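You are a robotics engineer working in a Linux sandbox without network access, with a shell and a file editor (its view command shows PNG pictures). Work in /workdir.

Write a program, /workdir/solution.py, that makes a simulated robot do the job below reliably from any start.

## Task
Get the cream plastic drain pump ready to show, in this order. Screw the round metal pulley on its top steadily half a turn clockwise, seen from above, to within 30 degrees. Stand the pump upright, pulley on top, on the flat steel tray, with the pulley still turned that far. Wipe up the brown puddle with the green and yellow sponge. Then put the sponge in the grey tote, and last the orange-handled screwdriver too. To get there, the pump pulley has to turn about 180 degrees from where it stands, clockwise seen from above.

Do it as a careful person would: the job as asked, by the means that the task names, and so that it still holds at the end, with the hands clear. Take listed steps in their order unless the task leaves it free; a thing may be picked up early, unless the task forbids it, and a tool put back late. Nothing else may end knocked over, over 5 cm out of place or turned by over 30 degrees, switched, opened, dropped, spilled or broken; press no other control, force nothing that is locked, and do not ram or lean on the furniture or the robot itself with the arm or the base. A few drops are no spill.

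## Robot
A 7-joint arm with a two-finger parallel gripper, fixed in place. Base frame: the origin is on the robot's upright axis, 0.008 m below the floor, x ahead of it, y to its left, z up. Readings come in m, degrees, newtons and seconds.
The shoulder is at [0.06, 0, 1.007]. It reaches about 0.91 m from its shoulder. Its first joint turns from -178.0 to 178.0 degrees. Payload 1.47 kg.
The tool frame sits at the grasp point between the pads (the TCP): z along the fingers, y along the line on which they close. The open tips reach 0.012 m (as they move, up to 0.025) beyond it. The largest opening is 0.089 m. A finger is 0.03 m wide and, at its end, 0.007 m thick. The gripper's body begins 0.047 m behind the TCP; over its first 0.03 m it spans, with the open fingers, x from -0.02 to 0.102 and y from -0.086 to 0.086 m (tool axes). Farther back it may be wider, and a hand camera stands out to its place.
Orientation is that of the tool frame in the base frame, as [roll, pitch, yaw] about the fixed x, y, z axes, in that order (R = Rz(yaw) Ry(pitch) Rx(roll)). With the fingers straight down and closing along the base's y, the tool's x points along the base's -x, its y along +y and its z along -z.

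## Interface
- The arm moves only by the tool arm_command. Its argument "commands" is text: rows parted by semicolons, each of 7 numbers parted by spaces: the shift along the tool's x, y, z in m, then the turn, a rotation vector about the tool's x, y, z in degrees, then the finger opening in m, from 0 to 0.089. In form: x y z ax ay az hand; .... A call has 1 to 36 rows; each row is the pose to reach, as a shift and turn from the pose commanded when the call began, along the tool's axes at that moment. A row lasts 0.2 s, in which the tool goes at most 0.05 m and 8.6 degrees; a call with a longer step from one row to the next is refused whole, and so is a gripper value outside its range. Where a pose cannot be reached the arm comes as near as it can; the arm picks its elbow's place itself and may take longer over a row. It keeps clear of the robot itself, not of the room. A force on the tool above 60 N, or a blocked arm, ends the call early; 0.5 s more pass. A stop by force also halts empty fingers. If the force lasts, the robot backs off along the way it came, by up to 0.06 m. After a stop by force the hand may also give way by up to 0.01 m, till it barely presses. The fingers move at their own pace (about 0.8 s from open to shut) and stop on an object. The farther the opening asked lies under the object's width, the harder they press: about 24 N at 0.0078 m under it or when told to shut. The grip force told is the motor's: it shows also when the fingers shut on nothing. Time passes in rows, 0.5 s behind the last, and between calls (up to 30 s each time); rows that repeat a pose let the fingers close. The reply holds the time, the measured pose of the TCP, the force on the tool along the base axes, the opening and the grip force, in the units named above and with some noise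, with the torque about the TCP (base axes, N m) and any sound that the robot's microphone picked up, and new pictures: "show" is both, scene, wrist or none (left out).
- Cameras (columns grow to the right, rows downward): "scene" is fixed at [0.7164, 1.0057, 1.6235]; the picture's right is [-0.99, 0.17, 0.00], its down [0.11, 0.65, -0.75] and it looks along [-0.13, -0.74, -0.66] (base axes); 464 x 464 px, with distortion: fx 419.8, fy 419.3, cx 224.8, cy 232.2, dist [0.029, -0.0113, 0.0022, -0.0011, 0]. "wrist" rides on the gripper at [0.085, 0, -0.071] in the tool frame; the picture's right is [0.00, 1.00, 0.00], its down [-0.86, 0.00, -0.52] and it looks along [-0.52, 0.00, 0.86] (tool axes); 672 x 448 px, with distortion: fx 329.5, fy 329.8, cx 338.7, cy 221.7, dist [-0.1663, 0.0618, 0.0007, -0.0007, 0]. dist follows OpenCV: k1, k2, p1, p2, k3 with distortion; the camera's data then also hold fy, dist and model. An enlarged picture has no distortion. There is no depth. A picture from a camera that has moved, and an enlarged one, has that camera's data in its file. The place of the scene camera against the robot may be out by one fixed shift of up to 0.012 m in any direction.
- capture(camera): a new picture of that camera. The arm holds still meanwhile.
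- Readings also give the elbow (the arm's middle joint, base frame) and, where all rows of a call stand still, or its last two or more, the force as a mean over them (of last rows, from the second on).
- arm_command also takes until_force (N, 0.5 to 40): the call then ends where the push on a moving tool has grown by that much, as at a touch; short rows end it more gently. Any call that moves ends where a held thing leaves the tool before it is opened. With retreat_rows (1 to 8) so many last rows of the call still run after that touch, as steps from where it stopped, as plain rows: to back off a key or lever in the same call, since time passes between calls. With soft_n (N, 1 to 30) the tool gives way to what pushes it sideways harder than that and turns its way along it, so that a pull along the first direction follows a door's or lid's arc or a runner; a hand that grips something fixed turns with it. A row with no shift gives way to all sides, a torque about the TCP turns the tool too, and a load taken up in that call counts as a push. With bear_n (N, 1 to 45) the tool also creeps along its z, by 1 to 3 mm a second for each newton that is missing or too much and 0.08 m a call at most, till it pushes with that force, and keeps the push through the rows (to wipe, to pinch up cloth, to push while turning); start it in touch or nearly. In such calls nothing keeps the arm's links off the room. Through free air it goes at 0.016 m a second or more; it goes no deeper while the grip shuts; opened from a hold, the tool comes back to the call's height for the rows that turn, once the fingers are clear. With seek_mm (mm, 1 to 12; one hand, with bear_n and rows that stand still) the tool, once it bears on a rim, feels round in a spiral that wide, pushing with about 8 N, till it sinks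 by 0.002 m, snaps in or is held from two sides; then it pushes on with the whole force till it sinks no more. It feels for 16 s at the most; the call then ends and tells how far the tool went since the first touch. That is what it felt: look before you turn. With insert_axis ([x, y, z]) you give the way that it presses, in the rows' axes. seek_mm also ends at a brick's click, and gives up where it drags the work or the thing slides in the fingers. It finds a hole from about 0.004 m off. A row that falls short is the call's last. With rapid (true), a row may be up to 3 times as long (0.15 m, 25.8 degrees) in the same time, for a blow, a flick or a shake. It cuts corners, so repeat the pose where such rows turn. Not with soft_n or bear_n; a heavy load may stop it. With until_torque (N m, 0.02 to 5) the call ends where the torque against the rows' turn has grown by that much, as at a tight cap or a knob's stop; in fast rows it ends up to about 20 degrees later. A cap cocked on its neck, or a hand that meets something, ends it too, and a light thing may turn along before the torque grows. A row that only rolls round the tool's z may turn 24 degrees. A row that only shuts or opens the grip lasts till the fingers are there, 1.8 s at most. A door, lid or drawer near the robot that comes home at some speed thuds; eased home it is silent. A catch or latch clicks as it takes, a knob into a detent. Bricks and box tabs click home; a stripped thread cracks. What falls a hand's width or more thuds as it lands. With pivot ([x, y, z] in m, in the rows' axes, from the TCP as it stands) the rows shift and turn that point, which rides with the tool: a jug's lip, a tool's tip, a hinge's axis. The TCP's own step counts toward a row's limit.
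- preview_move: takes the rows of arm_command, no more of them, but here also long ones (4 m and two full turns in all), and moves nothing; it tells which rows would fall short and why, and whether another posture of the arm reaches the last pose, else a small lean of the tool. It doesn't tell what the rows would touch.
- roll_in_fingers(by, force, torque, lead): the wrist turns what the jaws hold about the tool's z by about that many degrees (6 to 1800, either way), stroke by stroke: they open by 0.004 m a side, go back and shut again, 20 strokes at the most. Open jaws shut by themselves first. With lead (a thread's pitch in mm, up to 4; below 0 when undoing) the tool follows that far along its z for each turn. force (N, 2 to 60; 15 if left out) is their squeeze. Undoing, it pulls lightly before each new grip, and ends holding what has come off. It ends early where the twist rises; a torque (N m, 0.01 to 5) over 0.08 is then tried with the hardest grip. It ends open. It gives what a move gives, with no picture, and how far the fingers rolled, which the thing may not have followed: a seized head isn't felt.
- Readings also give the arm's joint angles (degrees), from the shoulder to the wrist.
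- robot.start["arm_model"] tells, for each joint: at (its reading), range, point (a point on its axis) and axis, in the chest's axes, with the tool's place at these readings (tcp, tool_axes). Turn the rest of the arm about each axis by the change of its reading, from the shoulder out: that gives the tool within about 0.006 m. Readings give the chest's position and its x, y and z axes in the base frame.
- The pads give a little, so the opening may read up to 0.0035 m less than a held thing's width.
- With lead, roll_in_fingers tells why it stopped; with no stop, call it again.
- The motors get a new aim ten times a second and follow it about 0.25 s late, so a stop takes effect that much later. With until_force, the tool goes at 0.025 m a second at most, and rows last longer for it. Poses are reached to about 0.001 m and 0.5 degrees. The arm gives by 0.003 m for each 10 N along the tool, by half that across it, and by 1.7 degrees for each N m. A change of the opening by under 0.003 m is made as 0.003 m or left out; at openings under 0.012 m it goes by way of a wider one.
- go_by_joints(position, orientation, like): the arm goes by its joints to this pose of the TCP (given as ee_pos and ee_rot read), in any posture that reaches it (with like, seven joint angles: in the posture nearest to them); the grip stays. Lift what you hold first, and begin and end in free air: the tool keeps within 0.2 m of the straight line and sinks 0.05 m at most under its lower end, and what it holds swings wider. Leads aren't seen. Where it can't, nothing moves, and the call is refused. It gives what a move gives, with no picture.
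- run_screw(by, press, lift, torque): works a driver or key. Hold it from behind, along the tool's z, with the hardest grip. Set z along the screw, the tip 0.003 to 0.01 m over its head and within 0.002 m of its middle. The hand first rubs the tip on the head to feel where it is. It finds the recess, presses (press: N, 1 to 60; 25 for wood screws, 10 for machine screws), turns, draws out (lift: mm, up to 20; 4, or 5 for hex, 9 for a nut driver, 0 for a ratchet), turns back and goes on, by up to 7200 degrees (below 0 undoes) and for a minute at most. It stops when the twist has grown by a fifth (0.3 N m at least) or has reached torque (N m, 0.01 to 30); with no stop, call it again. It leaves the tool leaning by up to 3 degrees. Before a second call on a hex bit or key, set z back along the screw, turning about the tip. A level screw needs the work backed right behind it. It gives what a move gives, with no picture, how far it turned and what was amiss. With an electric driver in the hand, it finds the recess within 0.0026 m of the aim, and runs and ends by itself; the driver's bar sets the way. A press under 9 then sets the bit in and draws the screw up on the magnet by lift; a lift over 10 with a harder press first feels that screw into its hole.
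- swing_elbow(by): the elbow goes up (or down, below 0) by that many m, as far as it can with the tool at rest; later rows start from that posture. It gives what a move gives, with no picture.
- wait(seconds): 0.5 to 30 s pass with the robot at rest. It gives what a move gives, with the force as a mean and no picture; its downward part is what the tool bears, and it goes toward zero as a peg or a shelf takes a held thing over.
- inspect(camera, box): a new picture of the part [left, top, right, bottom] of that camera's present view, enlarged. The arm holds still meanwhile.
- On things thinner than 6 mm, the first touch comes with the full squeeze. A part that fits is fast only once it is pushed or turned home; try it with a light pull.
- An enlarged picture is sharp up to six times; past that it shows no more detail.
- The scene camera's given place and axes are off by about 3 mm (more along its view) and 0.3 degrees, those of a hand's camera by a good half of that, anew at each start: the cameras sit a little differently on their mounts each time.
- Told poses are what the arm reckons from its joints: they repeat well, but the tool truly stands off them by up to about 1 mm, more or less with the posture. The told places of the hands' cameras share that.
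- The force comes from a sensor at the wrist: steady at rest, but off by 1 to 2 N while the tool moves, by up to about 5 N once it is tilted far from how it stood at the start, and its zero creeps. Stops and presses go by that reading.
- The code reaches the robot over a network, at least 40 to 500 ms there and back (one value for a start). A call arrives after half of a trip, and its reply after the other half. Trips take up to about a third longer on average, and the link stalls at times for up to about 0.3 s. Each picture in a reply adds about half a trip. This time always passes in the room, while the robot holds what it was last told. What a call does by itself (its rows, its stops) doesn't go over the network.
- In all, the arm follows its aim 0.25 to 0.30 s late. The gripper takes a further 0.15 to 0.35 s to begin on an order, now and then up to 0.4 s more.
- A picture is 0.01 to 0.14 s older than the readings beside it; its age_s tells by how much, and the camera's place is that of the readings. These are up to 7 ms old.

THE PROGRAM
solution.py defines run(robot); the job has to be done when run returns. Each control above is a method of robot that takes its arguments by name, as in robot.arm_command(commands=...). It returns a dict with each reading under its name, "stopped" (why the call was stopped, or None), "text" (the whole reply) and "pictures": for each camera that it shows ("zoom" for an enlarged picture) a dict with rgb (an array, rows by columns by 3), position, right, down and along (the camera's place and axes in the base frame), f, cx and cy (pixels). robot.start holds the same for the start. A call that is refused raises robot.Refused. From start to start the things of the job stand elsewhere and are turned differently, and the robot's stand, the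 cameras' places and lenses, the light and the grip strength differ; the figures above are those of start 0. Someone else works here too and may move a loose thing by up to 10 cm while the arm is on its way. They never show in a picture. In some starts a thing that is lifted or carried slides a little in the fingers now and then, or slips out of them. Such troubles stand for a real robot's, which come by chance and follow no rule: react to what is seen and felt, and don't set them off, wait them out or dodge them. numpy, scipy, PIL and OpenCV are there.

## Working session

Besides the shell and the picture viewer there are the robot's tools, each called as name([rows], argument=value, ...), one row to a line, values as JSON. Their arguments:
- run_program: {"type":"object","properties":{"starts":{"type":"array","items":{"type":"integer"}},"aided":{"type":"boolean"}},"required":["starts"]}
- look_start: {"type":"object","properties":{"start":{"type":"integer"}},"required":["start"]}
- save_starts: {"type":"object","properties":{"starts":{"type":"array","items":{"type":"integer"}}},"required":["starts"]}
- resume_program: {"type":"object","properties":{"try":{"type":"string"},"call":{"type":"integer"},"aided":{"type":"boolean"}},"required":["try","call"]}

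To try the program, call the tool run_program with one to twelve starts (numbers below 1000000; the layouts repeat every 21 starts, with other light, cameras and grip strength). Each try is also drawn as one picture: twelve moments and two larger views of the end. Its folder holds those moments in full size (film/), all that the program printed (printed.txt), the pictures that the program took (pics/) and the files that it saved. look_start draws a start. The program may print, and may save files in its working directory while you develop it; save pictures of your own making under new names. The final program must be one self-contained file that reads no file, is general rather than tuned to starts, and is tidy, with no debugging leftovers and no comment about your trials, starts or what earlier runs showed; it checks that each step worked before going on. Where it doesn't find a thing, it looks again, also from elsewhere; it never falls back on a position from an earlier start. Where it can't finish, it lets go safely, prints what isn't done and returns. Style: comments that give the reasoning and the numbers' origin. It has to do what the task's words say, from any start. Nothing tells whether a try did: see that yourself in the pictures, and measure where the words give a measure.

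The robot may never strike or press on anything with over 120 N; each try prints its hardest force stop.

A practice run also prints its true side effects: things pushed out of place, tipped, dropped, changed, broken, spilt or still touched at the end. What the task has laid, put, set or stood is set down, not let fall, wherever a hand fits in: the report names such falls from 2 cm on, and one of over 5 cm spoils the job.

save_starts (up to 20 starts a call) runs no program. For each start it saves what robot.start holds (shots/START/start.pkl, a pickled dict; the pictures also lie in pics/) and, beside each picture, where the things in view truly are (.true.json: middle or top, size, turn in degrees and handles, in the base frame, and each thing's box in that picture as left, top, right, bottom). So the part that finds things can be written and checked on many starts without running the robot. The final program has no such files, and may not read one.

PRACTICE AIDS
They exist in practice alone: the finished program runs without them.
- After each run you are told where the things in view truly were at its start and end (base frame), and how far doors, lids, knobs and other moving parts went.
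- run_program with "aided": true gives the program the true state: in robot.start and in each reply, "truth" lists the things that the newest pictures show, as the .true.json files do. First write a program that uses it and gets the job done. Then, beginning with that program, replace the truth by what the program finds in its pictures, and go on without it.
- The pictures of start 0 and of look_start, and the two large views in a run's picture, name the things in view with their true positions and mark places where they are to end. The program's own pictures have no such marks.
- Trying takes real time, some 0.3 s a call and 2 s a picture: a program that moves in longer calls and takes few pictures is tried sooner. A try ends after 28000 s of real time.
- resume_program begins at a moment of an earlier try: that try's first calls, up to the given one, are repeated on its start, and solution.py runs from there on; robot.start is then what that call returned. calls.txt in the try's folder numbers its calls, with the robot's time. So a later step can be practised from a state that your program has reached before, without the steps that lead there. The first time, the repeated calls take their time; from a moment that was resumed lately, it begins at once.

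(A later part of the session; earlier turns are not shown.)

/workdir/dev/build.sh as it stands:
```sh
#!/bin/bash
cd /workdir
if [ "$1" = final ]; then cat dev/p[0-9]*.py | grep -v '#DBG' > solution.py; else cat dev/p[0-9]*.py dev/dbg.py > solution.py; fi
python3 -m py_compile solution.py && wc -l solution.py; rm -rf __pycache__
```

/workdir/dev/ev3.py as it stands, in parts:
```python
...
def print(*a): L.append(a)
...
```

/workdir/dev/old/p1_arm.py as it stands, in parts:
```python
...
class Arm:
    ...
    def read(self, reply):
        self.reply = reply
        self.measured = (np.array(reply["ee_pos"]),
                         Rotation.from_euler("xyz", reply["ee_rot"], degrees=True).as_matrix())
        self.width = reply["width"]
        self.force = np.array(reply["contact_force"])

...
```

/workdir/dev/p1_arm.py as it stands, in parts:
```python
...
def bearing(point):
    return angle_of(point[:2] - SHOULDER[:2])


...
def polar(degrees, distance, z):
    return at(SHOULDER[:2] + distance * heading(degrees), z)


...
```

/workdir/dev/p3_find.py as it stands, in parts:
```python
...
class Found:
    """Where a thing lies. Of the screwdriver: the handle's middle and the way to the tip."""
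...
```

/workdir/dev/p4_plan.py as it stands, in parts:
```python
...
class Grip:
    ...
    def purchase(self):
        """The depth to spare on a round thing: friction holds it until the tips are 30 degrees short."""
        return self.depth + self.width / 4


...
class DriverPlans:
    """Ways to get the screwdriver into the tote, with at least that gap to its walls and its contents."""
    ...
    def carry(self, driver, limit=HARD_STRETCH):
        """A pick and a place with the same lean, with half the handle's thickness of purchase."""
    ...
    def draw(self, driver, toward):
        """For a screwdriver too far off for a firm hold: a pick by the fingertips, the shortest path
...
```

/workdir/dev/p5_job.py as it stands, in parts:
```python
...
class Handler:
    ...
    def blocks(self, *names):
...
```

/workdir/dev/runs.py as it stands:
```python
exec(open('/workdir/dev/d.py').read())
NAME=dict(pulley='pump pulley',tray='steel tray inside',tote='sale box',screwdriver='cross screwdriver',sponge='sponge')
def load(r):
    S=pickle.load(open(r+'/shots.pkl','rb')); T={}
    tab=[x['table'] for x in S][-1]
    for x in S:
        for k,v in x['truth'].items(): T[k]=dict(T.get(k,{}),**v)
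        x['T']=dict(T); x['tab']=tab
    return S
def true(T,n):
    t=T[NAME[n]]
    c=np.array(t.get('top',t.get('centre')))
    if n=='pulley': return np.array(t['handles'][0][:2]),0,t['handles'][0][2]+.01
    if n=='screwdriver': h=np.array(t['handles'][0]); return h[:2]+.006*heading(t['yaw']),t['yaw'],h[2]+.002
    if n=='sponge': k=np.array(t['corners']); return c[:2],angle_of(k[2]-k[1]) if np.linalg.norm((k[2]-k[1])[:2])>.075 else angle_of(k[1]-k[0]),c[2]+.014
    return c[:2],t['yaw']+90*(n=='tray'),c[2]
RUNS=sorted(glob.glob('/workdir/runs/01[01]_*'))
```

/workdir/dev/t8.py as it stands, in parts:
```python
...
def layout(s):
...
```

```bash
cd /workdir && f(){ sed 's/ T \[[^]]*\]//; s/err \[[^]]*\]//' | cut -c1-160; }; grep -B6 -A3 blocked runs/019_start77/log.txt | f; grep -A5 'PICK 35' runs/019_start77/log.txt | tail -6 | f; echo; grep -B3 blocked runs/013_start14/log.txt | f;  for s in 70 123; do echo $s; sed -n '/Done: put the sponge/,$p' runs/019_start$s/log.txt | grep -E 'FOUND #.. screw|PICK|DRAW|w 0.0 |w 0.0[0-3][0-9]* [12][0-9]' | f | head -10; done
```

```text
   FOUND #39 tote ([0.8606, 0.3982], 52, 0.46, '') true None None
   t=271.2 [0.1016 0.6897 0.9801]  0.3 F [-0.5, 0.4, 0.3] w 0.0889 0.0 [95, 22, -9, 101, 7, 22, -5] 
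   t=273.4 [0.0092 0.6882 0.9807]  0.2 F [-0.9, 0.3, 0.0] w 0.0889 0.0 [99, 22, -6, 101, 5, 22, -3] 
   FOUND #41 screwdriver ([0.0524, 0.7449], 40, 0.72, '') true None None
   PICK 35 0 0.014500000000000004 50.502593597019825 PLACE [0.81907829 0.38312305] 0.3346125392996271 0.01852519444052563
   t=292.4 [0.0294 0.7238 0.9611]  0.1 F [-1.0, -0.5, -0.1] w 0.0889 0.1 [111, 41, -16, 71, -24, 53, 72] 
   t=293.5 [0.0288 0.7232 0.9399]  0.4 F [-1.0, -0.7, -1.8] w 0.0889 0.1 [111, 42, -16, 73, -25, 51, 73] stopped in row 3: the arm was blocked (arm near the rob
   t=295.3 [0.0277 0.723  0.9629]  0.2 F [-0.8, -0.2, -0.3] w 0.0889 0.0 [111, 40, -16, 71, -24, 54, 72] 
   t=301.7 [0.7523 0.2806 1.2166]  0.3 F [-0.7, -0.2, -0.4] w 0.0889 0.1 [30, 31, -14, 53, 9, 55, -4] 
   t=303.9 [0.7008 0.3832 1.2146]  0.3 F [-0.9, -0.2, -0.5] w 0.0889 0.1 [37, 31, -11, 53, 7, 54, -3] 
   PICK 35 0 0.014500000000000004 50.05015459203315 PLACE [0.81915103 0.3832011 ] 0.3357276360516721 0.018555159847330617
   t=330.4 [0.0293 0.7231 0.964 ]  0.2 F [-1.0, -0.2, -0.6] w 0.0889 0.1 [110, 40, -15, 71, -25, 54, 72] 
   t=332.8 [0.0283 0.7233 0.8759]  0.2 F [-0.9, -0.2, -0.3] w 0.0889 0.1 [108, 45, -13, 76, -30, 45, 79] 
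   MOVED? screwdriver [-3.  3.] 0.9
   t=337.3 [0.0482 0.7395 0.7924]  0.2 F [-0.8, -0.2, -0.6] w 0.0581 0.0 [106, 56, -13, 72, -31, 38, 81] 
   t=338.7 [0.0479 0.7394 0.7923]  0.2 F [-1.1, -0.3, -0.4] w 0.0333 27.7 [106, 56, -13, 72, -31, 38, 81] 

   FOUND #41 screwdriver ([0.0524, 0.7438], 40, 0.68, '') true [[0.048, 0.74, 0.777]] 41.0
   PICK 35 0 0.014500000000000004 50.556864514098095 PLACE [0.8180425  0.38305953] 0.3384226323070152 0.018614287748442045
   t=288.9 [0.029  0.724  0.9613]  0.1 F [0.2, 0.9, -0.5] w 0.0887 0.1 [111, 41, -17, 71, -24, 53, 72] 
   t=290.0 [0.0288 0.723  0.9404]  0.3 F [0.0, 0.6, -1.9] w 0.0887 0.0 [111, 42, -17, 73, -25, 51, 73] stopped in row 3: the arm was blocked (arm near the robot
70
   FOUND #41 screwdriver ([0.0855, 0.782], 26, 0.71, '') true None None
   PICK 30 5 0.012543148383282281 62.51963145345994 PLACE [0.84986817 0.27615764] 10.733053420146518 0.028704250976776934
   t=330.3 [0.0803 0.7776 0.7859]  0.1 F [0.8, 0.1, 0.0] w 0.0 22.0 [105, 73, -26, 43, -4, 52, 78] 
   FOUND #46 screwdriver ([0.0463, 0.8413], 20, 0.73, '') true None None
   FOUND #48 screwdriver ([0.0463, 0.842], 21, 0.66, '') true None None
   DRAW 0.032 20 25 0.005273903687391166 71.3809515584753 Found(xy=array([0.0462702 , 0.84196924]), yaw=50.842975644948396, score=1.0, points=None, half=None)
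   t=385.5 [0.0307 0.8255 0.7913]  0.2 F [0.0, -0.3, 2.5] w 0.0341 27.7 [102, 76, -21, 40, 7, 38, 81] 
   t=388.2 [0.0414 0.8192 0.7948]  0.4 F [-0.1, -0.2, -0.8] w 0.0341 28.2 [90, 68, 1, 51, 9, 30, 37] 
   t=389.8 [0.0413 0.8195 0.7914]  0.1 F [0.1, -1.5, 1.7] w 0.0341 27.3 [90, 68, 1, 52, 9, 29, 37] 
   FOUND #53 screwdriver ([0.0462, 0.8403], 53, 0.73, '') true None None
123
   FOUND #41 screwdriver ([0.9217, 0.0707], 272, 0.71, '') true None None
   DRAW 0.032 0 40 -0.00034471194874805927 92.27790463383258 Found(xy=array([0.87101281, 0.00518797]), yaw=302.4116873293575, score=1.0, points=None, half=None)
   t=304.7 [0.9053 0.0696 0.7949]  0.3 F [-0.1, 0.2, -0.3] w 0.0316 28.0 [15, 76, -23, 44, 34, 23, 78] 
   t=307.4 [ 0.8571 -0.0034  0.7997]  0.1 F [-0.3, 0.3, -0.8] w 0.0316 28.0 [-5, 62, 3, 62, 43, 30, 20] 
   t=308.7 [ 0.8567 -0.0028  0.7946]  0.2 F [0.1, 0.5, -0.6] w 0.0316 27.9 [-5, 62, 3, 62, 44, 29, 19] 
   FOUND #46 screwdriver ([0.8701, 0.0062], 304, 0.65, '') true None None
   PICK 30 10 0.01066816531604861 56.093829322481554 PLACE [ 0.46723037 -0.69671739] 37.862152501374794 0.025382114091661412
   t=350.1 [0.8646 0.0099 0.7937]  0.1 F [0.1, 0.3, -0.6] w 0.0 22.1 [16, 74, -28, 42, 3, 45, 69] 
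   FOUND #51 screwdriver ([0.7876, -0.0158], 303, 0.64, '') true None None
   FOUND #53 screwdriver ([0.7877, -0.0165], 302, 0.68, '') true None None
```

```bash
cd /workdir && cat dev/t8.py | head -30; cat > dev/t14.py <<'E'
__name__='x'
exec(open('/workdir/dev/t8.py').read())
import time
J=layout(int(sys.argv[1])); d0=J.where['screwdriver']; b=bearing(d0.xy)
P=DriverPlans(J.where['tote'],J.table,J.blocks('pulley','tray','tote'),[],.007)
for r in (.85,.87,.88,.89):
    o=[]
    for y in (0,30,60,75,90,105,120,150,180,240,270,300):
        d=Found(polar(b,r,0)[:2],b+y); t=time.time()
        if P.carry(d): o.append('C'); continue
        p=P.draw(d,J.bare_spot)
        o.append('--' if not p else '%d/%d:%.0f'%(1000*p[0].grip.width,p[0].grip.bank,1000*p[0].grip.purchase()))
    print(sys.argv[1],r,*o,flush=True)
E
(timeout 550 python3 dev/t14.py 18 > /tmp/a18 2>&1 & timeout 550 python3 dev/t14.py 14 > /tmp/a14 2>&1; wait); cat /tmp/a18 /tmp/a14
```

```text
import os; os.environ['OMP_NUM_THREADS']=os.environ['OPENBLAS_NUM_THREADS']='1'
exec(open('/workdir/dev/runs.py').read())
def layout(s):
    rs=sorted(glob.glob(f'/workdir/runs/01[012]_start{s}'))
    J=Job.__new__(Job)
    if rs:
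        S=load(rs[-1]); J.table=S[0]['tab']; J.where={n:Found(f[0],f[1]) for n,f in S[6]['found']}
    else:
        S,T,J.table=data(s); P=[x['pic'] for x in S[:7]]
        J.where={n:Found(*true(T,n)[:2]) for n in NAME}; J.where['puddle']=find('puddle',P,J.table,SHOULDER[:2],1.05)
    J.where['pulley']=Found(J.where['tray'].xy,0); J.bare_spot=(J.where['puddle'].xy+J.where['sponge'].xy)/2
    J.where['sponge'].half=SPONGE_HALF; return J
def d(p): return 'L%d b%d r%.0f g%.0f'%(p.grip.lean,p.grip.bank,p.roll(),1000*p.gap) if p else 'NONE'
def plan(J):
    t=time.time(); W=J.where; B=J.blocks('pulley','tray','tote','screwdriver')
    pk=sponge_pick(W['sponge'],J.table,B)
    if not pk: return 'sponge NONE'
    pk.gap=clearance(pk.grip.hand_cloud(pk.xy,pk.floor,pk.yaw),B)
    w=wipe_path(W['puddle'].xy+ring(0,.048),replace(pk.grip,bank=0),J.table,B)
    pl=sponge_place(pk.grip,W["tote"],J.table,True); o=f'sp {d(pk)} wipe {w and len(w)} -> {d(pl)}'
    if not pl: return o
    W['sponge']=Found(pl.xy,pl.yaw)
    P=DriverPlans(W['tote'],J.table,J.blocks('pulley','tray','tote'),J.blocks("sponge"),.007); c=P.carry(W['screwdriver'])
    if not c:
        dr=P.draw(W['screwdriver'],J.bare_spot)
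        if not dr: return o+' DRAW NONE r=%.3f'%radius(W['screwdriver'].xy)
        o+=' | DRAW %s w%.0f d%.0f %.0fmm %.0fdeg'%(d(dr[0]),1000*dr[0].grip.width,1000*dr[0].grip.depth,1000*np.linalg.norm(dr[2].xy-W['screwdriver'].xy),dr[2].yaw-W['screwdriver'].yaw); c=P.carry(dr[2])
    return o+f' | sd {d(c[0])} -> {d(c[1])} {time.time()-t:.0f}s'
if __name__=='__main__':
    for s in range(21): print(s,plan(layout(s)),flush=True)
18 0.85 C C 32/-20:15 32/-30:11 32/-35:10 32/30:11 32/25:13 C C 32/-25:13 32/35:10 32/20:15
18 0.87 C C 32/-30:11 32/-35:10 32/-40:8 32/40:8 32/35:10 C C 32/-35:10 32/40:8 32/30:11
18 0.88 C C 32/-30:11 32/-40:8 32/-45:6 32/45:6 32/40:8 25/0:18 32/-5:21 32/-40:8 32/45:6 32/30:11
18 0.89 32/-5:21 32/-5:21 32/-35:10 32/-45:6 32/-50:3 32/50:3 25/35:7 25/0:18 25/0:18 25/-35:7 32/50:3 32/35:10
14 0.85 C C 32/-20:15 32/-30:11 32/-35:10 32/30:11 32/25:13 C C 32/-25:13 32/35:10 32/20:15
14 0.87 C C 32/-25:13 32/-35:10 32/-40:8 32/40:8 32/35:10 32/5:21 32/-5:21 32/-35:10 32/40:8 32/25:13
14 0.88 C C 32/-30:11 32/-40:8 32/-45:6 32/45:6 32/40:8 25/0:18 32/-5:21 32/-40:8 32/45:6 32/30:11
14 0.89 32/-5:21 32/-5:21 32/-35:10 32/-45:6 32/-50:3 32/50:3 25/35:7 25/0:18 25/0:18 25/-35:7 32/50:3 32/35:10
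```

```bash
cd /workdir && dev/build.sh final; grep -nE 'DBG|log_|pickle|truth|open\(|trial|layout|[Ss]tarts?\b|\bruns?\b' solution.py; awk 'length>120{print FNR": "length}' solution.py; grep -n 'print(' solution.py; sed -n '/^# Where the screwdriver can be held/,/^class DriverPlans/p' solution.py; md5sum solution.py
```

```text
1414 solution.py
129:        self.reply = robot.start
472:    """The best fit next to a pose, as its mean, place and yaw. The search runs in mm and degrees."""
787:        # Lanes overlap by half a sponge, and run till its middle is at the puddle's edge.
793:            labels, runs = ndimage.label((clearance(shut.cloud(lane, table, yaw), blocks) > margin)
795:            if runs:
796:                run = np.flatnonzero(labels == 1 + np.bincount(labels)[1:].argmax())
797:                ends = run[[-1, 0] if len(lengths) % 2 else [0, -1]]
799:                lengths.append(len(run) / len(ys))
800:                covered |= ((np.abs(local[:, 0] - x) <= cover[0]) & (local[:, 1] >= ys[run[0]] - cover[1])
801:                            & (local[:, 1] <= ys[run[-1]] + cover[1]))
1259:        arm, start = self.arm, self.where["pulley"].xy
1261:            pick = Place(pulley_grip(lean), start, self.floor_under("pulley"), (bearing(start) + bearing(xy)) / 2)
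1398:def run(robot):
1118:            print(f"The {self.holding} has slipped out of the fingers.")
1411:            print(f"Stopped: {reason}. Not done: " + "; ".join(name for name, _ in steps[index:]) + ".")
1414:        print(f"Done: {name}.")
# Where the screwdriver can be held: the distance from the handle's middle, and the thickness there.
# It is carried by the sleeve, near its balance; end, collar and shaft only serve to draw it nearer.
HANDLE_HOLDS = [(0.0, 0.032), (-0.02, 0.032)]
OTHER_HOLDS = [(-0.035, 0.032), (0.037, 0.025), (0.075, 0.007)]


@lru_cache(maxsize=None)
def driver_grip(hold, sense, lean, bank):
    """With the tip ahead (sense 1) or behind (-1), as deep as leaves 1.5 mm between hand and table."""
    along, thickness = hold
    load = np.vstack([outline(HANDLE_HALF, HANDLE_RADIUS), wire((HANDLE_HALF, 0, 0), (DRIVER_TIP, 0, 0))])
    height = np.interp(along, [0, DRIVER_TIP], [HANDLE_RADIUS, 0.0035])  # it rests on handle and tip
    opening = thickness + 0.026  # twice the cameras' error on either side
    grip = Grip(lean, 0.0, thickness, height, opening, bank, (load - [along, 0, 0]) * [sense, 1, 1])
    return replace(grip, depth=(grip.lowest(thickness) - 0.0015) / np.cos(np.radians(bank)),
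                   sink=max(0.0, grip.lowest(thickness) - grip.lowest(opening)))


def driver_picks(driver, floor, blocks, holds, most_bank, least_purchase, limit=HARD_STRETCH):
    for hold, sense, lean, bank in product(holds, (1, -1), range(0, 56, 5), range(-most_bank, most_bank + 1, 5)):
        grip = driver_grip(hold, sense, lean, bank)
        pick = Place(grip, driver.xy + hold[0] * heading(driver.yaw), floor, driver.yaw + 90 * (1 - sense))
        if grip.purchase() >= least_purchase and pick.in_reach(limit):
            pick.gap = clearance(grip.hand_cloud(pick.xy, floor, pick.yaw), blocks)
            if pick.gap > 0.003:
                yield pick, hold, sense


class DriverPlans:
5e350dd956e1ff3114607101273e0291  solution.py
```

run_program(starts=[84,86,87,89,92,93,95,96,98,122,144,103])

```text
start 84: the program ran to its end; ended at 333 s after 165 calls; force stops 0; side effects: none; picture: runs/020_start84/film.png
truly, at the start (base frame, m): pump pulley middle [0.834, 0.139, 0.892], turned to 0.0 degrees (shut 0.0, open 360.0); drain pump middle [0.845, 0.154, 0.823], turned 93.0 degrees; steel tray inside top [0.618, 0.031, 0.77], turned -177.0 degrees; sponge middle [0.545, 0.387, 0.784]; sale box top [0.758, -0.312, 0.772], turned -172.0 degrees; cross screwdriver middle [0.627, 0.547, 0.783], turned 70.0 degrees
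truly, at the end (base frame, m): pump pulley middle [0.621, 0.034, 0.894], turned to -170.3 degrees (shut 0.0, open 360.0); drain pump middle [0.634, 0.047, 0.825], turned 84.0 degrees; sponge middle [0.849, -0.282, 0.788]; sale box top [0.758, -0.312, 0.772], turned -172.0 degrees; cross screwdriver middle [0.755, -0.344, 0.787], turned -15.0 degrees; steel tray middle [0.618, 0.031, 0.773], turned -177.0 degrees; sale box middle [0.758, -0.312, 0.828], turned -172.0 degrees
truly, parts that move: pump pulley turns from 0 (shut) to 360 (open) degrees: 0 at the start, -170.4 to 0 on the way, -170.3 at the end; fifty cent push bar slides from 0 (shut) to 58 (open) mm: -0 at the start, -0 to -0 on the way, -0 at the end; seventy-five cent push bar slides from 0 (shut) to 58 (open) mm: -0 at the start, -0 to -0 on the way, -0 at the end; caster stem turns from 0 (shut) to 360 (open) degrees: 0 at the start, 0 to 0 on the way, 0 at the end; caster stem turns from 0 (shut) to 360 (open) degrees: -0 at the start, -0 to -0 on the way, -0 at the end; caster wheel turns from 0 (shut) to 360 (open) degrees: -0 at the start, -0 to -0 on the way, -0 at the end; caster wheel turns from 0 (shut) to 360 (open) degrees: 0 at the start, 0 to 0 on the way, 0 at the end; caster stem turns from 0 (shut) to 360 (open) degrees: 0 at the start, 0 to 0 on the way, 0 at the end
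Done: find the things.
Done: turn the pulley.
Done: stand the pump on the tray.
Done: wipe up the puddle.
Done: put the sponge in the tote.
Done: put the screwdriver in the tote.
Done: check that the pump still stands on the tray.

start 86: the program ran to its end; ended at 354 s after 163 calls; force stops 0; side effects: none; picture: runs/020_start86/film.png
truly, at the start (base frame, m): pump pulley middle [0.89, 0.069, 0.876], turned to 0.0 degrees (shut 0.0, open 360.0); drain pump middle [0.903, 0.081, 0.806], turned 83.0 degrees; steel tray inside top [0.647, -0.072, 0.753], turned 10.0 degrees; sponge middle [0.656, 0.232, 0.768]; sale box top [0.7, -0.496, 0.755], turned 86.0 degrees; cross screwdriver middle [0.666, 0.401, 0.767], turned 91.0 degrees
truly, at the end (base frame, m): pump pulley middle [0.649, -0.07, 0.878], turned to -172.5 degrees (shut 0.0, open 360.0); drain pump middle [0.664, -0.059, 0.808], turned 75.0 degrees; sponge middle [0.751, -0.437, 0.772]; sale box top [0.7, -0.496, 0.755], turned 86.0 degrees; cross screwdriver middle [0.725, -0.556, 0.771], turned -46.0 degrees; steel tray middle [0.648, -0.072, 0.757], turned 10.0 degrees
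truly, parts that move: pump pulley turns from 0 (shut) to 360 (open) degrees: 0 at the start, -172.7 to 0 on the way, -172.5 at the end; fifty cent push bar slides from 0 (shut) to 58 (open) mm: -0 at the start, -0 to -0 on the way, -0 at the end; seventy-five cent push bar slides from 0 (shut) to 58 (open) mm: -0 at the start, -0 to -0 on the way, -0 at the end; caster stem turns from 0 (shut) to 360 (open) degrees: 0 at the start, 0 to 0 on the way, 0 at the end; caster stem turns from 0 (shut) to 360 (open) degrees: -0 at the start, -0 to -0 on the way, -0 at the end; caster wheel turns from 0 (shut) to 360 (open) degrees: -0 at the start, -0 to -0 on the way, -0 at the end; caster wheel turns from 0 (shut) to 360 (open) degrees: -0 at the start, -0 to -0 on the way, -0 at the end; caster wheel turns from 0 (shut) to 360 (open) degrees: 0 at the start, 0 to 0 on the way, 0 at the end
Done: find the things.
Done: turn the pulley.
Done: stand the pump on the tray.
Done: wipe up the puddle.
Done: put the sponge in the tote.
Done: put the screwdriver in the tote.
Done: check that the pump still stands on the tray.

start 87: the program ran to its end; ended at 343 s after 178 calls; force stops 0; side effects: none; picture: runs/020_start87/film.png
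truly, at the start (base frame, m): pump pulley middle [0.765, -0.449, 0.881], turned to 0.0 degrees (shut 0.0, open 360.0); drain pump middle [0.784, -0.446, 0.811], turned 50.0 degrees; steel tray inside top [0.571, -0.33, 0.758], turned -17.0 degrees; sponge middle [0.721, -0.123, 0.773]; sale box top [0.286, -0.7, 0.76], turned 60.0 degrees; cross screwdriver middle [0.871, -0.017, 0.772], turned -4.0 degrees
truly, at the end (base frame, m): pump pulley middle [0.576, -0.332, 0.883], turned to -176.9 degrees (shut 0.0, open 360.0); drain pump middle [0.595, -0.333, 0.813], turned 37.0 degrees; sponge middle [0.276, -0.796, 0.777]; sale box top [0.286, -0.7, 0.76], turned 60.0 degrees; cross screwdriver middle [0.257, -0.683, 0.776], turned -140.0 degrees; steel tray middle [0.571, -0.33, 0.762], turned -17.0 degrees
truly, parts that move: pump pulley turns from 0 (shut) to 360 (open) degrees: 0 at the start, -177.4 to 0 on the way, -176.9 at the end; seventy-five cent push bar slides from 0 (shut) to 58 (open) mm: -0 at the start, -0 to -0 on the way, -0 at the end; fifty cent push bar slides from 0 (shut) to 58 (open) mm: -0 at the start, -0 to -0 on the way, -0 at the end; caster stem turns from 0 (shut) to 360 (open) degrees: 0 at the start, 0 to 0 on the way, 0 at the end; caster stem turns from 0 (shut) to 360 (open) degrees: 0 at the start, 0 to 0 on the way, 0 at the end; caster stem turns from 0 (shut) to 360 (open) degrees: -0 at the start, -0 to -0 on the way, -0 at the end
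Done: find the things.
Done: turn the pulley.
Done: stand the pump on the tray.
Done: wipe up the puddle.
Done: put the sponge in the tote.
Done: put the screwdriver in the tote.
Done: check that the pump still stands on the tray.

start 89: the program ran to its end; ended at 457 s after 202 calls; force stops 0; side effects: none; picture: runs/020_start89/film.png
truly, at the start (base frame, m): pump pulley middle [0.877, -0.011, 0.891], turned to 0.0 degrees (shut 0.0, open 360.0); drain pump middle [0.891, 0.002, 0.821], turned 86.0 degrees; steel tray inside top [0.698, -0.069, 0.768], turned 171.0 degrees; sponge middle [0.611, 0.158, 0.782]; sale box top [0.69, -0.455, 0.77], turned 153.0 degrees; cross screwdriver middle [0.632, 0.352, 0.781], turned -118.0 degrees
truly, at the end (base frame, m): pump pulley middle [0.699, -0.069, 0.893], turned to -172.5 degrees (shut 0.0, open 360.0); drain pump middle [0.713, -0.057, 0.823], turned 79.0 degrees; sponge middle [0.757, -0.452, 0.786]; sale box top [0.69, -0.455, 0.77], turned 153.0 degrees; cross screwdriver middle [0.624, -0.402, 0.785], turned 104.0 degrees; steel tray middle [0.698, -0.069, 0.772], turned 171.0 degrees; shaft sleeve bag middle [0.934, 0.092, 0.778], turned 86.0 degrees; sale box middle [0.69, -0.455, 0.826], turned 153.0 degrees
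truly, parts that move: pump pulley turns from 0 (shut) to 360 (open) degrees: 0 at the start, -172.5 to 0.4 on the way, -172.5 at the end; seventy-five cent push bar slides from 0 (shut) to 58 (open) mm: -0 at the start, -0 to -0 on the way, -0 at the end; fifty cent push bar slides from 0 (shut) to 58 (open) mm: -0 at the start, -0 to -0 on the way, -0 at the end; caster stem turns from 0 (shut) to 360 (open) degrees: -0 at the start, -0 to -0 on the way, -0 at the end; caster stem turns from 0 (shut) to 360 (open) degrees: 0 at the start, 0 to 0 on the way, 0 at the end; caster stem turns from 0 (shut) to 360 (open) degrees: -0 at the start, -0 to -0 on the way, -0 at the end; caster wheel turns from 0 (shut) to 360 (open) degrees: -0 at the start, -0 to -0 on the way, -0 at the end; caster wheel turns from 0 (shut) to 360 (open) degrees: -0 at the start, -0 to -0 on the way, -0 at the end
Done: find the things.
Done: turn the pulley.
Done: stand the pump on the tray.
Done: wipe up the puddle.
Done: put the sponge in the tote.
The screwdriver has slipped out of the fingers.
Done: put the screwdriver in the tote.
Done: check that the pump still stands on the tray.

start 92: the program ran to its end; ended at 363 s after 183 calls; force stops 0; side effects: none; picture: runs/020_start92/film.png
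truly, at the start (base frame, m): pump pulley middle [0.653, 0.578, 0.887], turned to 0.0 degrees (shut 0.0, open 360.0); drain pump middle [0.653, 0.596, 0.818], turned 129.0 degrees; steel tray inside top [0.539, 0.364, 0.765], turned -141.0 degrees; sponge middle [0.355, 0.572, 0.779]; sale box top [0.834, 0.051, 0.767], turned -36.0 degrees; cross screwdriver middle [0.261, 0.704, 0.778], turned 12.0 degrees
truly, at the end (base frame, m): pump pulley middle [0.539, 0.366, 0.889], turned to -170.0 degrees (shut 0.0, open 360.0); drain pump middle [0.542, 0.385, 0.82], turned 119.0 degrees; sponge middle [0.894, -0.003, 0.783]; sale box top [0.834, 0.051, 0.767], turned -36.0 degrees; cross screwdriver middle [0.811, 0.089, 0.782], turned 4.0 degrees; steel tray middle [0.539, 0.364, 0.768], turned -141.0 degrees
truly, parts that move: pump pulley turns from 0 (shut) to 360 (open) degrees: 0 at the start, -171.8 to 0.1 on the way, -170 at the end; fifty cent push bar slides from 0 (shut) to 58 (open) mm: -0 at the start, -0 to -0 on the way, -0 at the end; seventy-five cent push bar slides from 0 (shut) to 58 (open) mm: -0 at the start, -0 to -0 on the way, -0 at the end; caster stem turns from 0 (shut) to 360 (open) degrees: 0 at the start, 0 to 0 on the way, 0 at the end; caster stem turns from 0 (shut) to 360 (open) degrees: 0 at the start, 0 to 0 on the way, 0 at the end; caster stem turns from 0 (shut) to 360 (open) degrees: -0 at the start, -0 to -0 on the way, -0 at the end
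Done: find the things.
Done: turn the pulley.
Done: stand the pump on the tray.
Done: wipe up the puddle.
Done: put the sponge in the tote.
Done: put the screwdriver in the tote.
Done: check that the pump still stands on the tray.

start 93: the program ran to its end; ended at 336 s after 165 calls; force stops 0; side effects: none; picture: runs/020_start93/film.png
truly, at the start (base frame, m): pump pulley middle [0.843, 0.012, 0.882], turned to 0.0 degrees (shut 0.0, open 360.0); drain pump middle [0.856, 0.025, 0.813], turned 85.0 degrees; steel tray inside top [0.614, -0.066, 0.76], turned 175.0 degrees; sponge middle [0.606, 0.183, 0.774]; sale box top [0.739, -0.435, 0.762], turned -13.0 degrees; cross screwdriver middle [0.627, 0.389, 0.773], turned -174.0 degrees
truly, at the end (base frame, m): pump pulley middle [0.616, -0.07, 0.884], turned to -176.9 degrees (shut 0.0, open 360.0); drain pump middle [0.63, -0.057, 0.815], turned 80.0 degrees; sponge middle [0.681, -0.48, 0.778]; sale box top [0.739, -0.435, 0.762], turned -13.0 degrees; cross screwdriver middle [0.737, -0.402, 0.777], turned 145.0 degrees; steel tray middle [0.615, -0.066, 0.763], turned 176.0 degrees
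truly, parts that move: pump pulley turns from 0 (shut) to 360 (open) degrees: 0 at the start, -176.9 to 0 on the way, -176.9 at the end; fifty cent push bar slides from 0 (shut) to 58 (open) mm: -0 at the start, -0 to -0 on the way, -0 at the end; seventy-five cent push bar slides from 0 (shut) to 58 (open) mm: -0 at the start, -0 to -0 on the way, -0 at the end; caster stem turns from 0 (shut) to 360 (open) degrees: 0 at the start, 0 to 0 on the way, 0 at the end; caster stem turns from 0 (shut) to 360 (open) degrees: -0 at the start, -0 to -0 on the way, -0 at the end; caster wheel turns from 0 (shut) to 360 (open) degrees: -0 at the start, -0 to -0 on the way, -0 at the end; caster wheel turns from 0 (shut) to 360 (open) degrees: -0 at the start, -0 to -0 on the way, -0 at the end; caster wheel turns from 0 (shut) to 360 (open) degrees: 0 at the start, 0 to 0 on the way, 0 at the end
Done: find the things.
Done: turn the pulley.
Done: stand the pump on the tray.
Done: wipe up the puddle.
Done: put the sponge in the tote.
Done: put the screwdriver in the tote.
Done: check that the pump still stands on the tray.

start 95: the program ran to its end; ended at 331 s after 183 calls; force stops 0; side effects: none; picture: runs/020_start95/film.png
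truly, at the start (base frame, m): pump pulley middle [0.678, -0.538, 0.881], turned to 0.0 degrees (shut 0.0, open 360.0); drain pump middle [0.696, -0.535, 0.811], turned 48.0 degrees; steel tray inside top [0.449, -0.461, 0.758], turned 138.0 degrees; sponge middle [0.702, -0.167, 0.773]; sale box top [0.376, -0.826, 0.76], turned 138.0 degrees; cross screwdriver middle [0.764, -0.093, 0.772], turned -28.0 degrees
truly, at the end (base frame, m): pump pulley middle [0.45, -0.46, 0.883], turned to -170.1 degrees (shut 0.0, open 360.0); drain pump middle [0.468, -0.461, 0.813], turned 38.0 degrees; sponge middle [0.304, -0.793, 0.777]; sale box top [0.376, -0.826, 0.76], turned 138.0 degrees; cross screwdriver middle [0.411, -0.824, 0.768], turned -59.0 degrees; steel tray middle [0.448, -0.461, 0.762], turned 138.0 degrees
truly, parts that move: pump pulley turns from 0 (shut) to 360 (open) degrees: 0 at the start, -170.6 to 0.3 on the way, -170.1 at the end; fifty cent push bar slides from 0 (shut) to 58 (open) mm: -0 at the start, -0 to -0 on the way, -0 at the end; seventy-five cent push bar slides from 0 (shut) to 58 (open) mm: -0 at the start, -0 to -0 on the way, -0 at the end; caster stem turns from 0 (shut) to 360 (open) degrees: -0 at the start, -0 to -0 on the way, -0 at the end; caster wheel turns from 0 (shut) to 360 (open) degrees: -0 at the start, -0 to -0 on the way, -0 at the end; caster wheel turns from 0 (shut) to 360 (open) degrees: 0 at the start, 0 to 0 on the way, 0 at the end; caster stem turns from 0 (shut) to 360 (open) degrees: -0 at the start, -0 to -0 on the way, -0 at the end; caster stem turns from 0 (shut) to 360 (open) degrees: 0 at the start, 0 to 0 on the way, 0 at the end
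Done: find the things.
Done: turn the pulley.
Done: stand the pump on the tray.
Done: wipe up the puddle.
Done: put the sponge in the tote.
Done: put the screwdriver in the tote.
Done: check that the pump still stands on the tray.

start 96: the program ran to its end; ended at 366 s after 216 calls; force stops 0; side effects: sponge was laid on the spill, not wiped over it; picture: runs/020_start96/film.png
truly, at the start (base frame, m): pump pulley middle [0.842, 0.099, 0.889], turned to 0.0 degrees (shut 0.0, open 360.0); drain pump middle [0.854, 0.114, 0.82], turned 91.0 degrees; steel tray inside top [0.622, -0.001, 0.767], turned -179.0 degrees; sponge middle [0.566, 0.276, 0.781]; sale box top [0.663, -0.44, 0.769], turned 95.0 degrees; cross screwdriver middle [0.591, 0.468, 0.78], turned -66.0 degrees
truly, at the end (base frame, m): pump pulley middle [0.616, -0.002, 0.891], turned to -173.6 degrees (shut 0.0, open 360.0); drain pump middle [0.628, 0.013, 0.822], turned 90.0 degrees; sponge middle [0.566, 0.276, 0.781]; sale box top [0.663, -0.44, 0.769], turned 95.0 degrees; cross screwdriver middle [0.591, 0.468, 0.78], turned -66.0 degrees
truly, parts that move: pump pulley turns from 0 (shut) to 360 (open) degrees: 0 at the start, -174.6 to 0.2 on the way, -173.6 at the end; fifty cent push bar slides from 0 (shut) to 58 (open) mm: -0 at the start, -0 to -0 on the way, -0 at the end; seventy-five cent push bar slides from 0 (shut) to 58 (open) mm: -0 at the start, -0 to -0 on the way, -0 at the end; caster stem turns from 0 (shut) to 360 (open) degrees: -0 at the start, -0 to -0 on the way, -0 at the end; caster stem turns from 0 (shut) to 360 (open) degrees: -0 at the start, -0 to -0 on the way, -0 at the end; caster stem turns from 0 (shut) to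 360 (open) degrees: 0 at the start, 0 to 0 on the way, 0 at the end; caster wheel turns from 0 (shut) to 360 (open) degrees: 0 at the start, 0 to 0 on the way, 0 at the end; caster stem turns from 0 (shut) to 360 (open) degrees: 0 at the start, 0 to 0 on the way, 0 at the end
Done: find the things.
Done: turn the pulley.
The pulley has slipped out of the fingers.
The pulley has slipped out of the fingers.
Done: stand the pump on the tray.
Stopped: I cannot make out the screwdriver from close by. Not done: wipe up the puddle; put the sponge in the tote; put the screwdriver in the tote; check that the pump still stands on the tray.

start 98: the program ran to its end; ended at 396 s after 180 calls; force stops 0; side effects: none; picture: runs/020_start98/film.png
truly, at the start (base frame, m): pump pulley middle [0.557, 0.682, 0.886], turned to 0.0 degrees (shut 0.0, open 360.0); drain pump middle [0.553, 0.7, 0.817], turned 142.0 degrees; steel tray inside top [0.494, 0.448, 0.764], turned -128.0 degrees; sponge middle [0.295, 0.568, 0.778]; sale box top [0.862, 0.398, 0.766], turned -128.0 degrees; cross screwdriver middle [0.091, 0.777, 0.777], turned 41.0 degrees
truly, at the end (base frame, m): pump pulley middle [0.493, 0.45, 0.888], turned to -172.3 degrees (shut 0.0, open 360.0); drain pump middle [0.492, 0.469, 0.819], turned 135.0 degrees; sponge middle [0.819, 0.316, 0.782]; sale box top [0.862, 0.398, 0.766], turned -128.0 degrees; cross screwdriver middle [0.855, 0.415, 0.779], turned 31.0 degrees; steel tray middle [0.495, 0.449, 0.767], turned -128.0 degrees
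truly, parts that move: pump pulley turns from 0 (shut) to 360 (open) degrees: 0 at the start, -172.3 to 0.1 on the way, -172.3 at the end; fifty cent push bar slides from 0 (shut) to 58 (open) mm: -0 at the start, -0 to -0 on the way, -0 at the end; seventy-five cent push bar slides from 0 (shut) to 58 (open) mm: -0 at the start, -0 to -0 on the way, -0 at the end; caster stem turns from 0 (shut) to 360 (open) degrees: -0 at the start, -0 to -0 on the way, -0 at the end; caster stem turns from 0 (shut) to 360 (open) degrees: 0 at the start, 0 to 0 on the way, 0 at the end; caster wheel turns from 0 (shut) to 360 (open) degrees: -0 at the start, -0 to -0 on the way, -0 at the end; caster wheel turns from 0 (shut) to 360 (open) degrees: 0 at the start, 0 to 0 on the way, 0 at the end; caster wheel turns from 0 (shut) to 360 (open) degrees: 0 at the start, 0 to 0 on the way, 0 at the end
Done: find the things.
Done: turn the pulley.
Done: stand the pump on the tray.
Done: wipe up the puddle.
Done: put the sponge in the tote.
Done: put the screwdriver in the tote.
Done: check that the pump still stands on the tray.

start 122: the program ran to its end; ended at 425 s after 189 calls; force stops 0; side effects: none; picture: runs/020_start122/film.png
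truly, at the start (base frame, m): pump pulley middle [0.563, 0.665, 0.883], turned to 0.0 degrees (shut 0.0, open 360.0); drain pump middle [0.563, 0.683, 0.813], turned 130.0 degrees; steel tray inside top [0.439, 0.454, 0.76], turned -120.0 degrees; sponge middle [0.248, 0.625, 0.775]; sale box top [0.744, 0.271, 0.762], turned -136.0 degrees; cross screwdriver middle [0.152, 0.829, 0.774], turned -154.0 degrees
truly, at the end (base frame, m): pump pulley middle [0.439, 0.453, 0.885], turned to -169.6 degrees (shut 0.0, open 360.0); drain pump middle [0.442, 0.472, 0.815], turned 120.0 degrees; sponge middle [0.808, 0.335, 0.779]; sale box top [0.744, 0.271, 0.762], turned -136.0 degrees; cross screwdriver middle [0.685, 0.222, 0.778], turned 141.0 degrees; steel tray middle [0.44, 0.455, 0.764], turned -120.0 degrees; sale box middle [0.744, 0.271, 0.818], turned -136.0 degrees
truly, parts that move: pump pulley turns from 0 (shut) to 360 (open) degrees: 0 at the start, -170.2 to 0.1 on the way, -169.6 at the end; seventy-five cent push bar slides from 0 (shut) to 58 (open) mm: -0 at the start, -0 to -0 on the way, -0 at the end; fifty cent push bar slides from 0 (shut) to 58 (open) mm: -0 at the start, -0 to -0 on the way, -0 at the end; caster stem turns from 0 (shut) to 360 (open) degrees: 0 at the start, 0 to 0 on the way, 0 at the end; caster stem turns from 0 (shut) to 360 (open) degrees: -0 at the start, -0 to -0 on the way, -0 at the end; caster wheel turns from 0 (shut) to 360 (open) degrees: -0 at the start, -0 to -0 on the way, -0 at the end; caster wheel turns from 0 (shut) to 360 (open) degrees: 0 at the start, 0 to 0 on the way, 0 at the end; caster stem turns from 0 (shut) to 360 (open) degrees: 0 at the start, 0 to 0 on the way, 0 at the end
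Done: find the things.
Done: turn the pulley.
Done: stand the pump on the tray.
Done: wipe up the puddle.
Done: put the sponge in the tote.
Done: put the screwdriver in the tote.
Done: check that the pump still stands on the tray.

start 144: the program ran to its end; ended at 429 s after 223 calls; force stops 0; side effects: none; picture: runs/020_start144/film.png
truly, at the start (base frame, m): pump pulley middle [0.765, -0.463, 0.884], turned to 0.0 degrees (shut 0.0, open 360.0); drain pump middle [0.784, -0.461, 0.814], turned 49.0 degrees; steel tray inside top [0.54, -0.378, 0.761], turned 122.0 degrees; sponge middle [0.652, -0.135, 0.776]; sale box top [0.468, -0.756, 0.763], turned 139.0 degrees; cross screwdriver middle [0.927, 0.024, 0.775], turned -84.0 degrees
truly, at the end (base frame, m): pump pulley middle [0.538, -0.38, 0.886], turned to -179.7 degrees (shut 0.0, open 360.0); drain pump middle [0.557, -0.38, 0.816], turned 39.0 degrees; sponge middle [0.39, -0.762, 0.78]; sale box top [0.468, -0.756, 0.763], turned 139.0 degrees; cross screwdriver middle [0.508, -0.776, 0.776], turned -58.0 degrees; steel tray middle [0.54, -0.378, 0.765], turned 122.0 degrees
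truly, parts that move: pump pulley turns from 0 (shut) to 360 (open) degrees: 0 at the start, -180.3 to 0.2 on the way, -179.7 at the end; seventy-five cent push bar slides from 0 (shut) to 58 (open) mm: -0 at the start, -0 to -0 on the way, -0 at the end; fifty cent push bar slides from 0 (shut) to 58 (open) mm: -0 at the start, -0 to -0 on the way, -0 at the end; caster stem turns from 0 (shut) to 360 (open) degrees: 0 at the start, 0 to 0 on the way, 0 at the end; caster stem turns from 0 (shut) to 360 (open) degrees: -0 at the start, -0 to -0 on the way, -0 at the end; caster wheel turns from 0 (shut) to 360 (open) degrees: -0 at the start, -0 to -0 on the way, 0 at the end; caster wheel turns from 0 (shut) to 360 (open) degrees: -0 at the start, -0 to -0 on the way, -0 at the end; caster wheel turns from 0 (shut) to 360 (open) degrees: 0 at the start, 0 to 0 on the way, 0 at the end
Done: find the things.
Done: turn the pulley.
Done: stand the pump on the tray.
Done: wipe up the puddle.
Done: put the sponge in the tote.
The screwdriver has slipped out of the fingers.
Done: put the screwdriver in the tote.
Done: check that the pump still stands on the tray.

start 103: the program ran to its end; ended at 410 s after 185 calls; force stops 0; side effects: none; picture: runs/020_start103/film.png
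truly, at the start (base frame, m): pump pulley middle [0.813, 0.301, 0.894], turned to 0.0 degrees (shut 0.0, open 360.0); drain pump middle [0.823, 0.316, 0.824], turned 97.0 degrees; steel tray inside top [0.628, 0.182, 0.771], turned 171.0 degrees; sponge middle [0.51, 0.505, 0.786]; cross screwdriver middle [0.506, 0.704, 0.785], turned -135.0 degrees
truly, at the end (base frame, m): pump pulley middle [0.629, 0.184, 0.896], turned to -171.1 degrees (shut 0.0, open 360.0); drain pump middle [0.642, 0.198, 0.826], turned 87.0 degrees; sponge middle [0.784, -0.134, 0.79]; sale box top [0.83, -0.185, 0.774], turned 179.0 degrees; cross screwdriver middle [0.782, -0.217, 0.789], turned 147.0 degrees; steel tray middle [0.628, 0.182, 0.775], turned 171.0 degrees
truly, parts that move: pump pulley turns from 0 (shut) to 360 (open) degrees: 0 at the start, -173.5 to 0.2 on the way, -171.1 at the end; fifty cent push bar slides from 0 (shut) to 58 (open) mm: -0 at the start, -0 to -0 on the way, -0 at the end; seventy-five cent push bar slides from 0 (shut) to 58 (open) mm: -0 at the start, -0 to -0 on the way, -0 at the end; caster stem turns from 0 (shut) to 360 (open) degrees: -0 at the start, -0 to -0 on the way, -0 at the end; caster stem turns from 0 (shut) to 360 (open) degrees: 0 at the start, 0 to 0 on the way, 0 at the end; caster stem turns from 0 (shut) to 360 (open) degrees: -0 at the start, -0 to -0 on the way, -0 at the end; caster wheel turns from 0 (shut) to 360 (open) degrees: -0 at the start, -0 to -0 on the way, -0 at the end; caster wheel turns from 0 (shut) to 360 (open) degrees: 0 at the start, 0 to 0 on the way, 0 at the end
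Done: find the things.
Done: turn the pulley.
Done: stand the pump on the tray.
Done: wipe up the puddle.
Done: put the sponge in the tote.
Done: put the screwdriver in the tote.
Done: check that the pump still stands on the tray.
```

```bash
cd /workdir && ls runs | tail -20 && ls runs/020_start96 runs/020_start96/pics && cat runs/020_start96/printed.txt && tail -30 runs/020_start96/calls.txt
```

```text
019_start69
019_start70
019_start74
019_start76
019_start77
019_start79
019_start82
019_start83
020_start103
020_start122
020_start144
020_start84
020_start86
020_start87
020_start89
020_start92
020_start93
020_start95
020_start96
020_start98
runs/020_start96:
calls.txt
film
film.png
pics
printed.txt
solution.py

runs/020_start96/pics:
000_scene.json
000_scene.png
000_wrist.json
000_wrist.png
004_wrist.json
004_wrist.png
006_wrist.json
006_wrist.png
008_wrist.json
008_wrist.png
011_wrist.json
011_wrist.png
013_wrist.json
013_wrist.png
015_wrist.json
015_wrist.png
018_wrist.json
018_wrist.png
021_wrist.json
021_wrist.png
023_wrist.json
023_wrist.png
031_wrist.json
031_wrist.png
033_wrist.json
033_wrist.png
037_wrist.json
037_wrist.png
039_wrist.json
039_wrist.png
061_wrist.json
061_wrist.png
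063_wrist.json
063_wrist.png
065_wrist.json
065_wrist.png
067_wrist.json
067_wrist.png
070_wrist.json
070_wrist.png
073_wrist.json
073_wrist.png
076_wrist.json
076_wrist.png
086_wrist.json
086_wrist.png
089_wrist.json
089_wrist.png
091_wrist.json
091_wrist.png
093_wrist.json
093_wrist.png
096_wrist.json
096_wrist.png
099_wrist.json
099_wrist.png
109_wrist.json
109_wrist.png
111_wrist.json
111_wrist.png
113_wrist.json
113_wrist.png
115_wrist.json
115_wrist.png
119_wrist.json
119_wrist.png
121_wrist.json
121_wrist.png
137_wrist.json
137_wrist.png
139_wrist.json
139_wrist.png
141_wrist.json
141_wrist.png
148_wrist.json
148_wrist.png
150_wrist.json
150_wrist.png
153_wrist.json
153_wrist.png
155_wrist.json
155_wrist.png
157_wrist.json
157_wrist.png
160_wrist.json
160_wrist.png
162_wrist.json
162_wrist.png
164_wrist.json
164_wrist.png
166_wrist.json
166_wrist.png
169_wrist.json
169_wrist.png
171_wrist.json
171_wrist.png
173_wrist.json
173_wrist.png
175_wrist.json
175_wrist.png
177_wrist.json
177_wrist.png
179_wrist.json
179_wrist.png
182_wrist.json
182_wrist.png
186_wrist.json
186_wrist.png
188_wrist.json
188_wrist.png
190_wrist.json
190_wrist.png
192_wrist.json
192_wrist.png
195_wrist.json
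195_wrist.png
197_wrist.json
197_wrist.png
199_wrist.json
199_wrist.png
201_wrist.json
201_wrist.png
203_wrist.json
203_wrist.png
205_wrist.json
205_wrist.png
207_wrist.json
207_wrist.png
211_wrist.json
211_wrist.png
213_wrist.json
213_wrist.png
215_wrist.json
215_wrist.png
217_wrist.json
217_wrist.png
220_wrist.json
220_wrist.png
222_wrist.json
222_wrist.png
224_wrist.json
224_wrist.png
226_wrist.json
226_wrist.png
228_wrist.json
228_wrist.png
232_wrist.json
232_wrist.png
234_wrist.json
234_wrist.png
236_wrist.json
236_wrist.png
238_wrist.json
238_wrist.png
240_wrist.json
240_wrist.png
242_wrist.json
242_wrist.png
245_wrist.json
245_wrist.png
247_wrist.json
247_wrist.png
249_wrist.json
249_wrist.png
Done: find the things.
Done: turn the pulley.
The pulley has slipped out of the fingers.
The pulley has slipped out of the fingers.
Done: stand the pump on the tray.
Stopped: I cannot make out the screwdriver from close by. Not done: wipe up the puddle; put the sponge in the tote; put the screwdriver in the tote; check that the pump still stands on the tray.
187 318.2 s capture
188 320.3 s arm_command
189 320.3 s capture
190 322.4 s arm_command
191 322.4 s capture
192 324.6 s arm_command
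193 324.6 s capture
194 326.7 s arm_command
195 326.7 s capture
196 328.8 s arm_command
197 328.8 s capture
198 342.7 s arm_command
199 344.3 s arm_command
200 344.3 s capture
201 345.6 s arm_command
202 345.6 s capture
203 353.4 s arm_command
204 353.5 s capture
205 355.7 s arm_command
206 355.7 s capture
207 357.9 s arm_command
208 358.0 s capture
209 360.0 s arm_command
210 360.1 s capture
211 362.1 s arm_command
212 362.2 s capture
213 364.2 s arm_command
214 364.3 s capture
215 366.3 s arm_command
216 366.4 s capture
```

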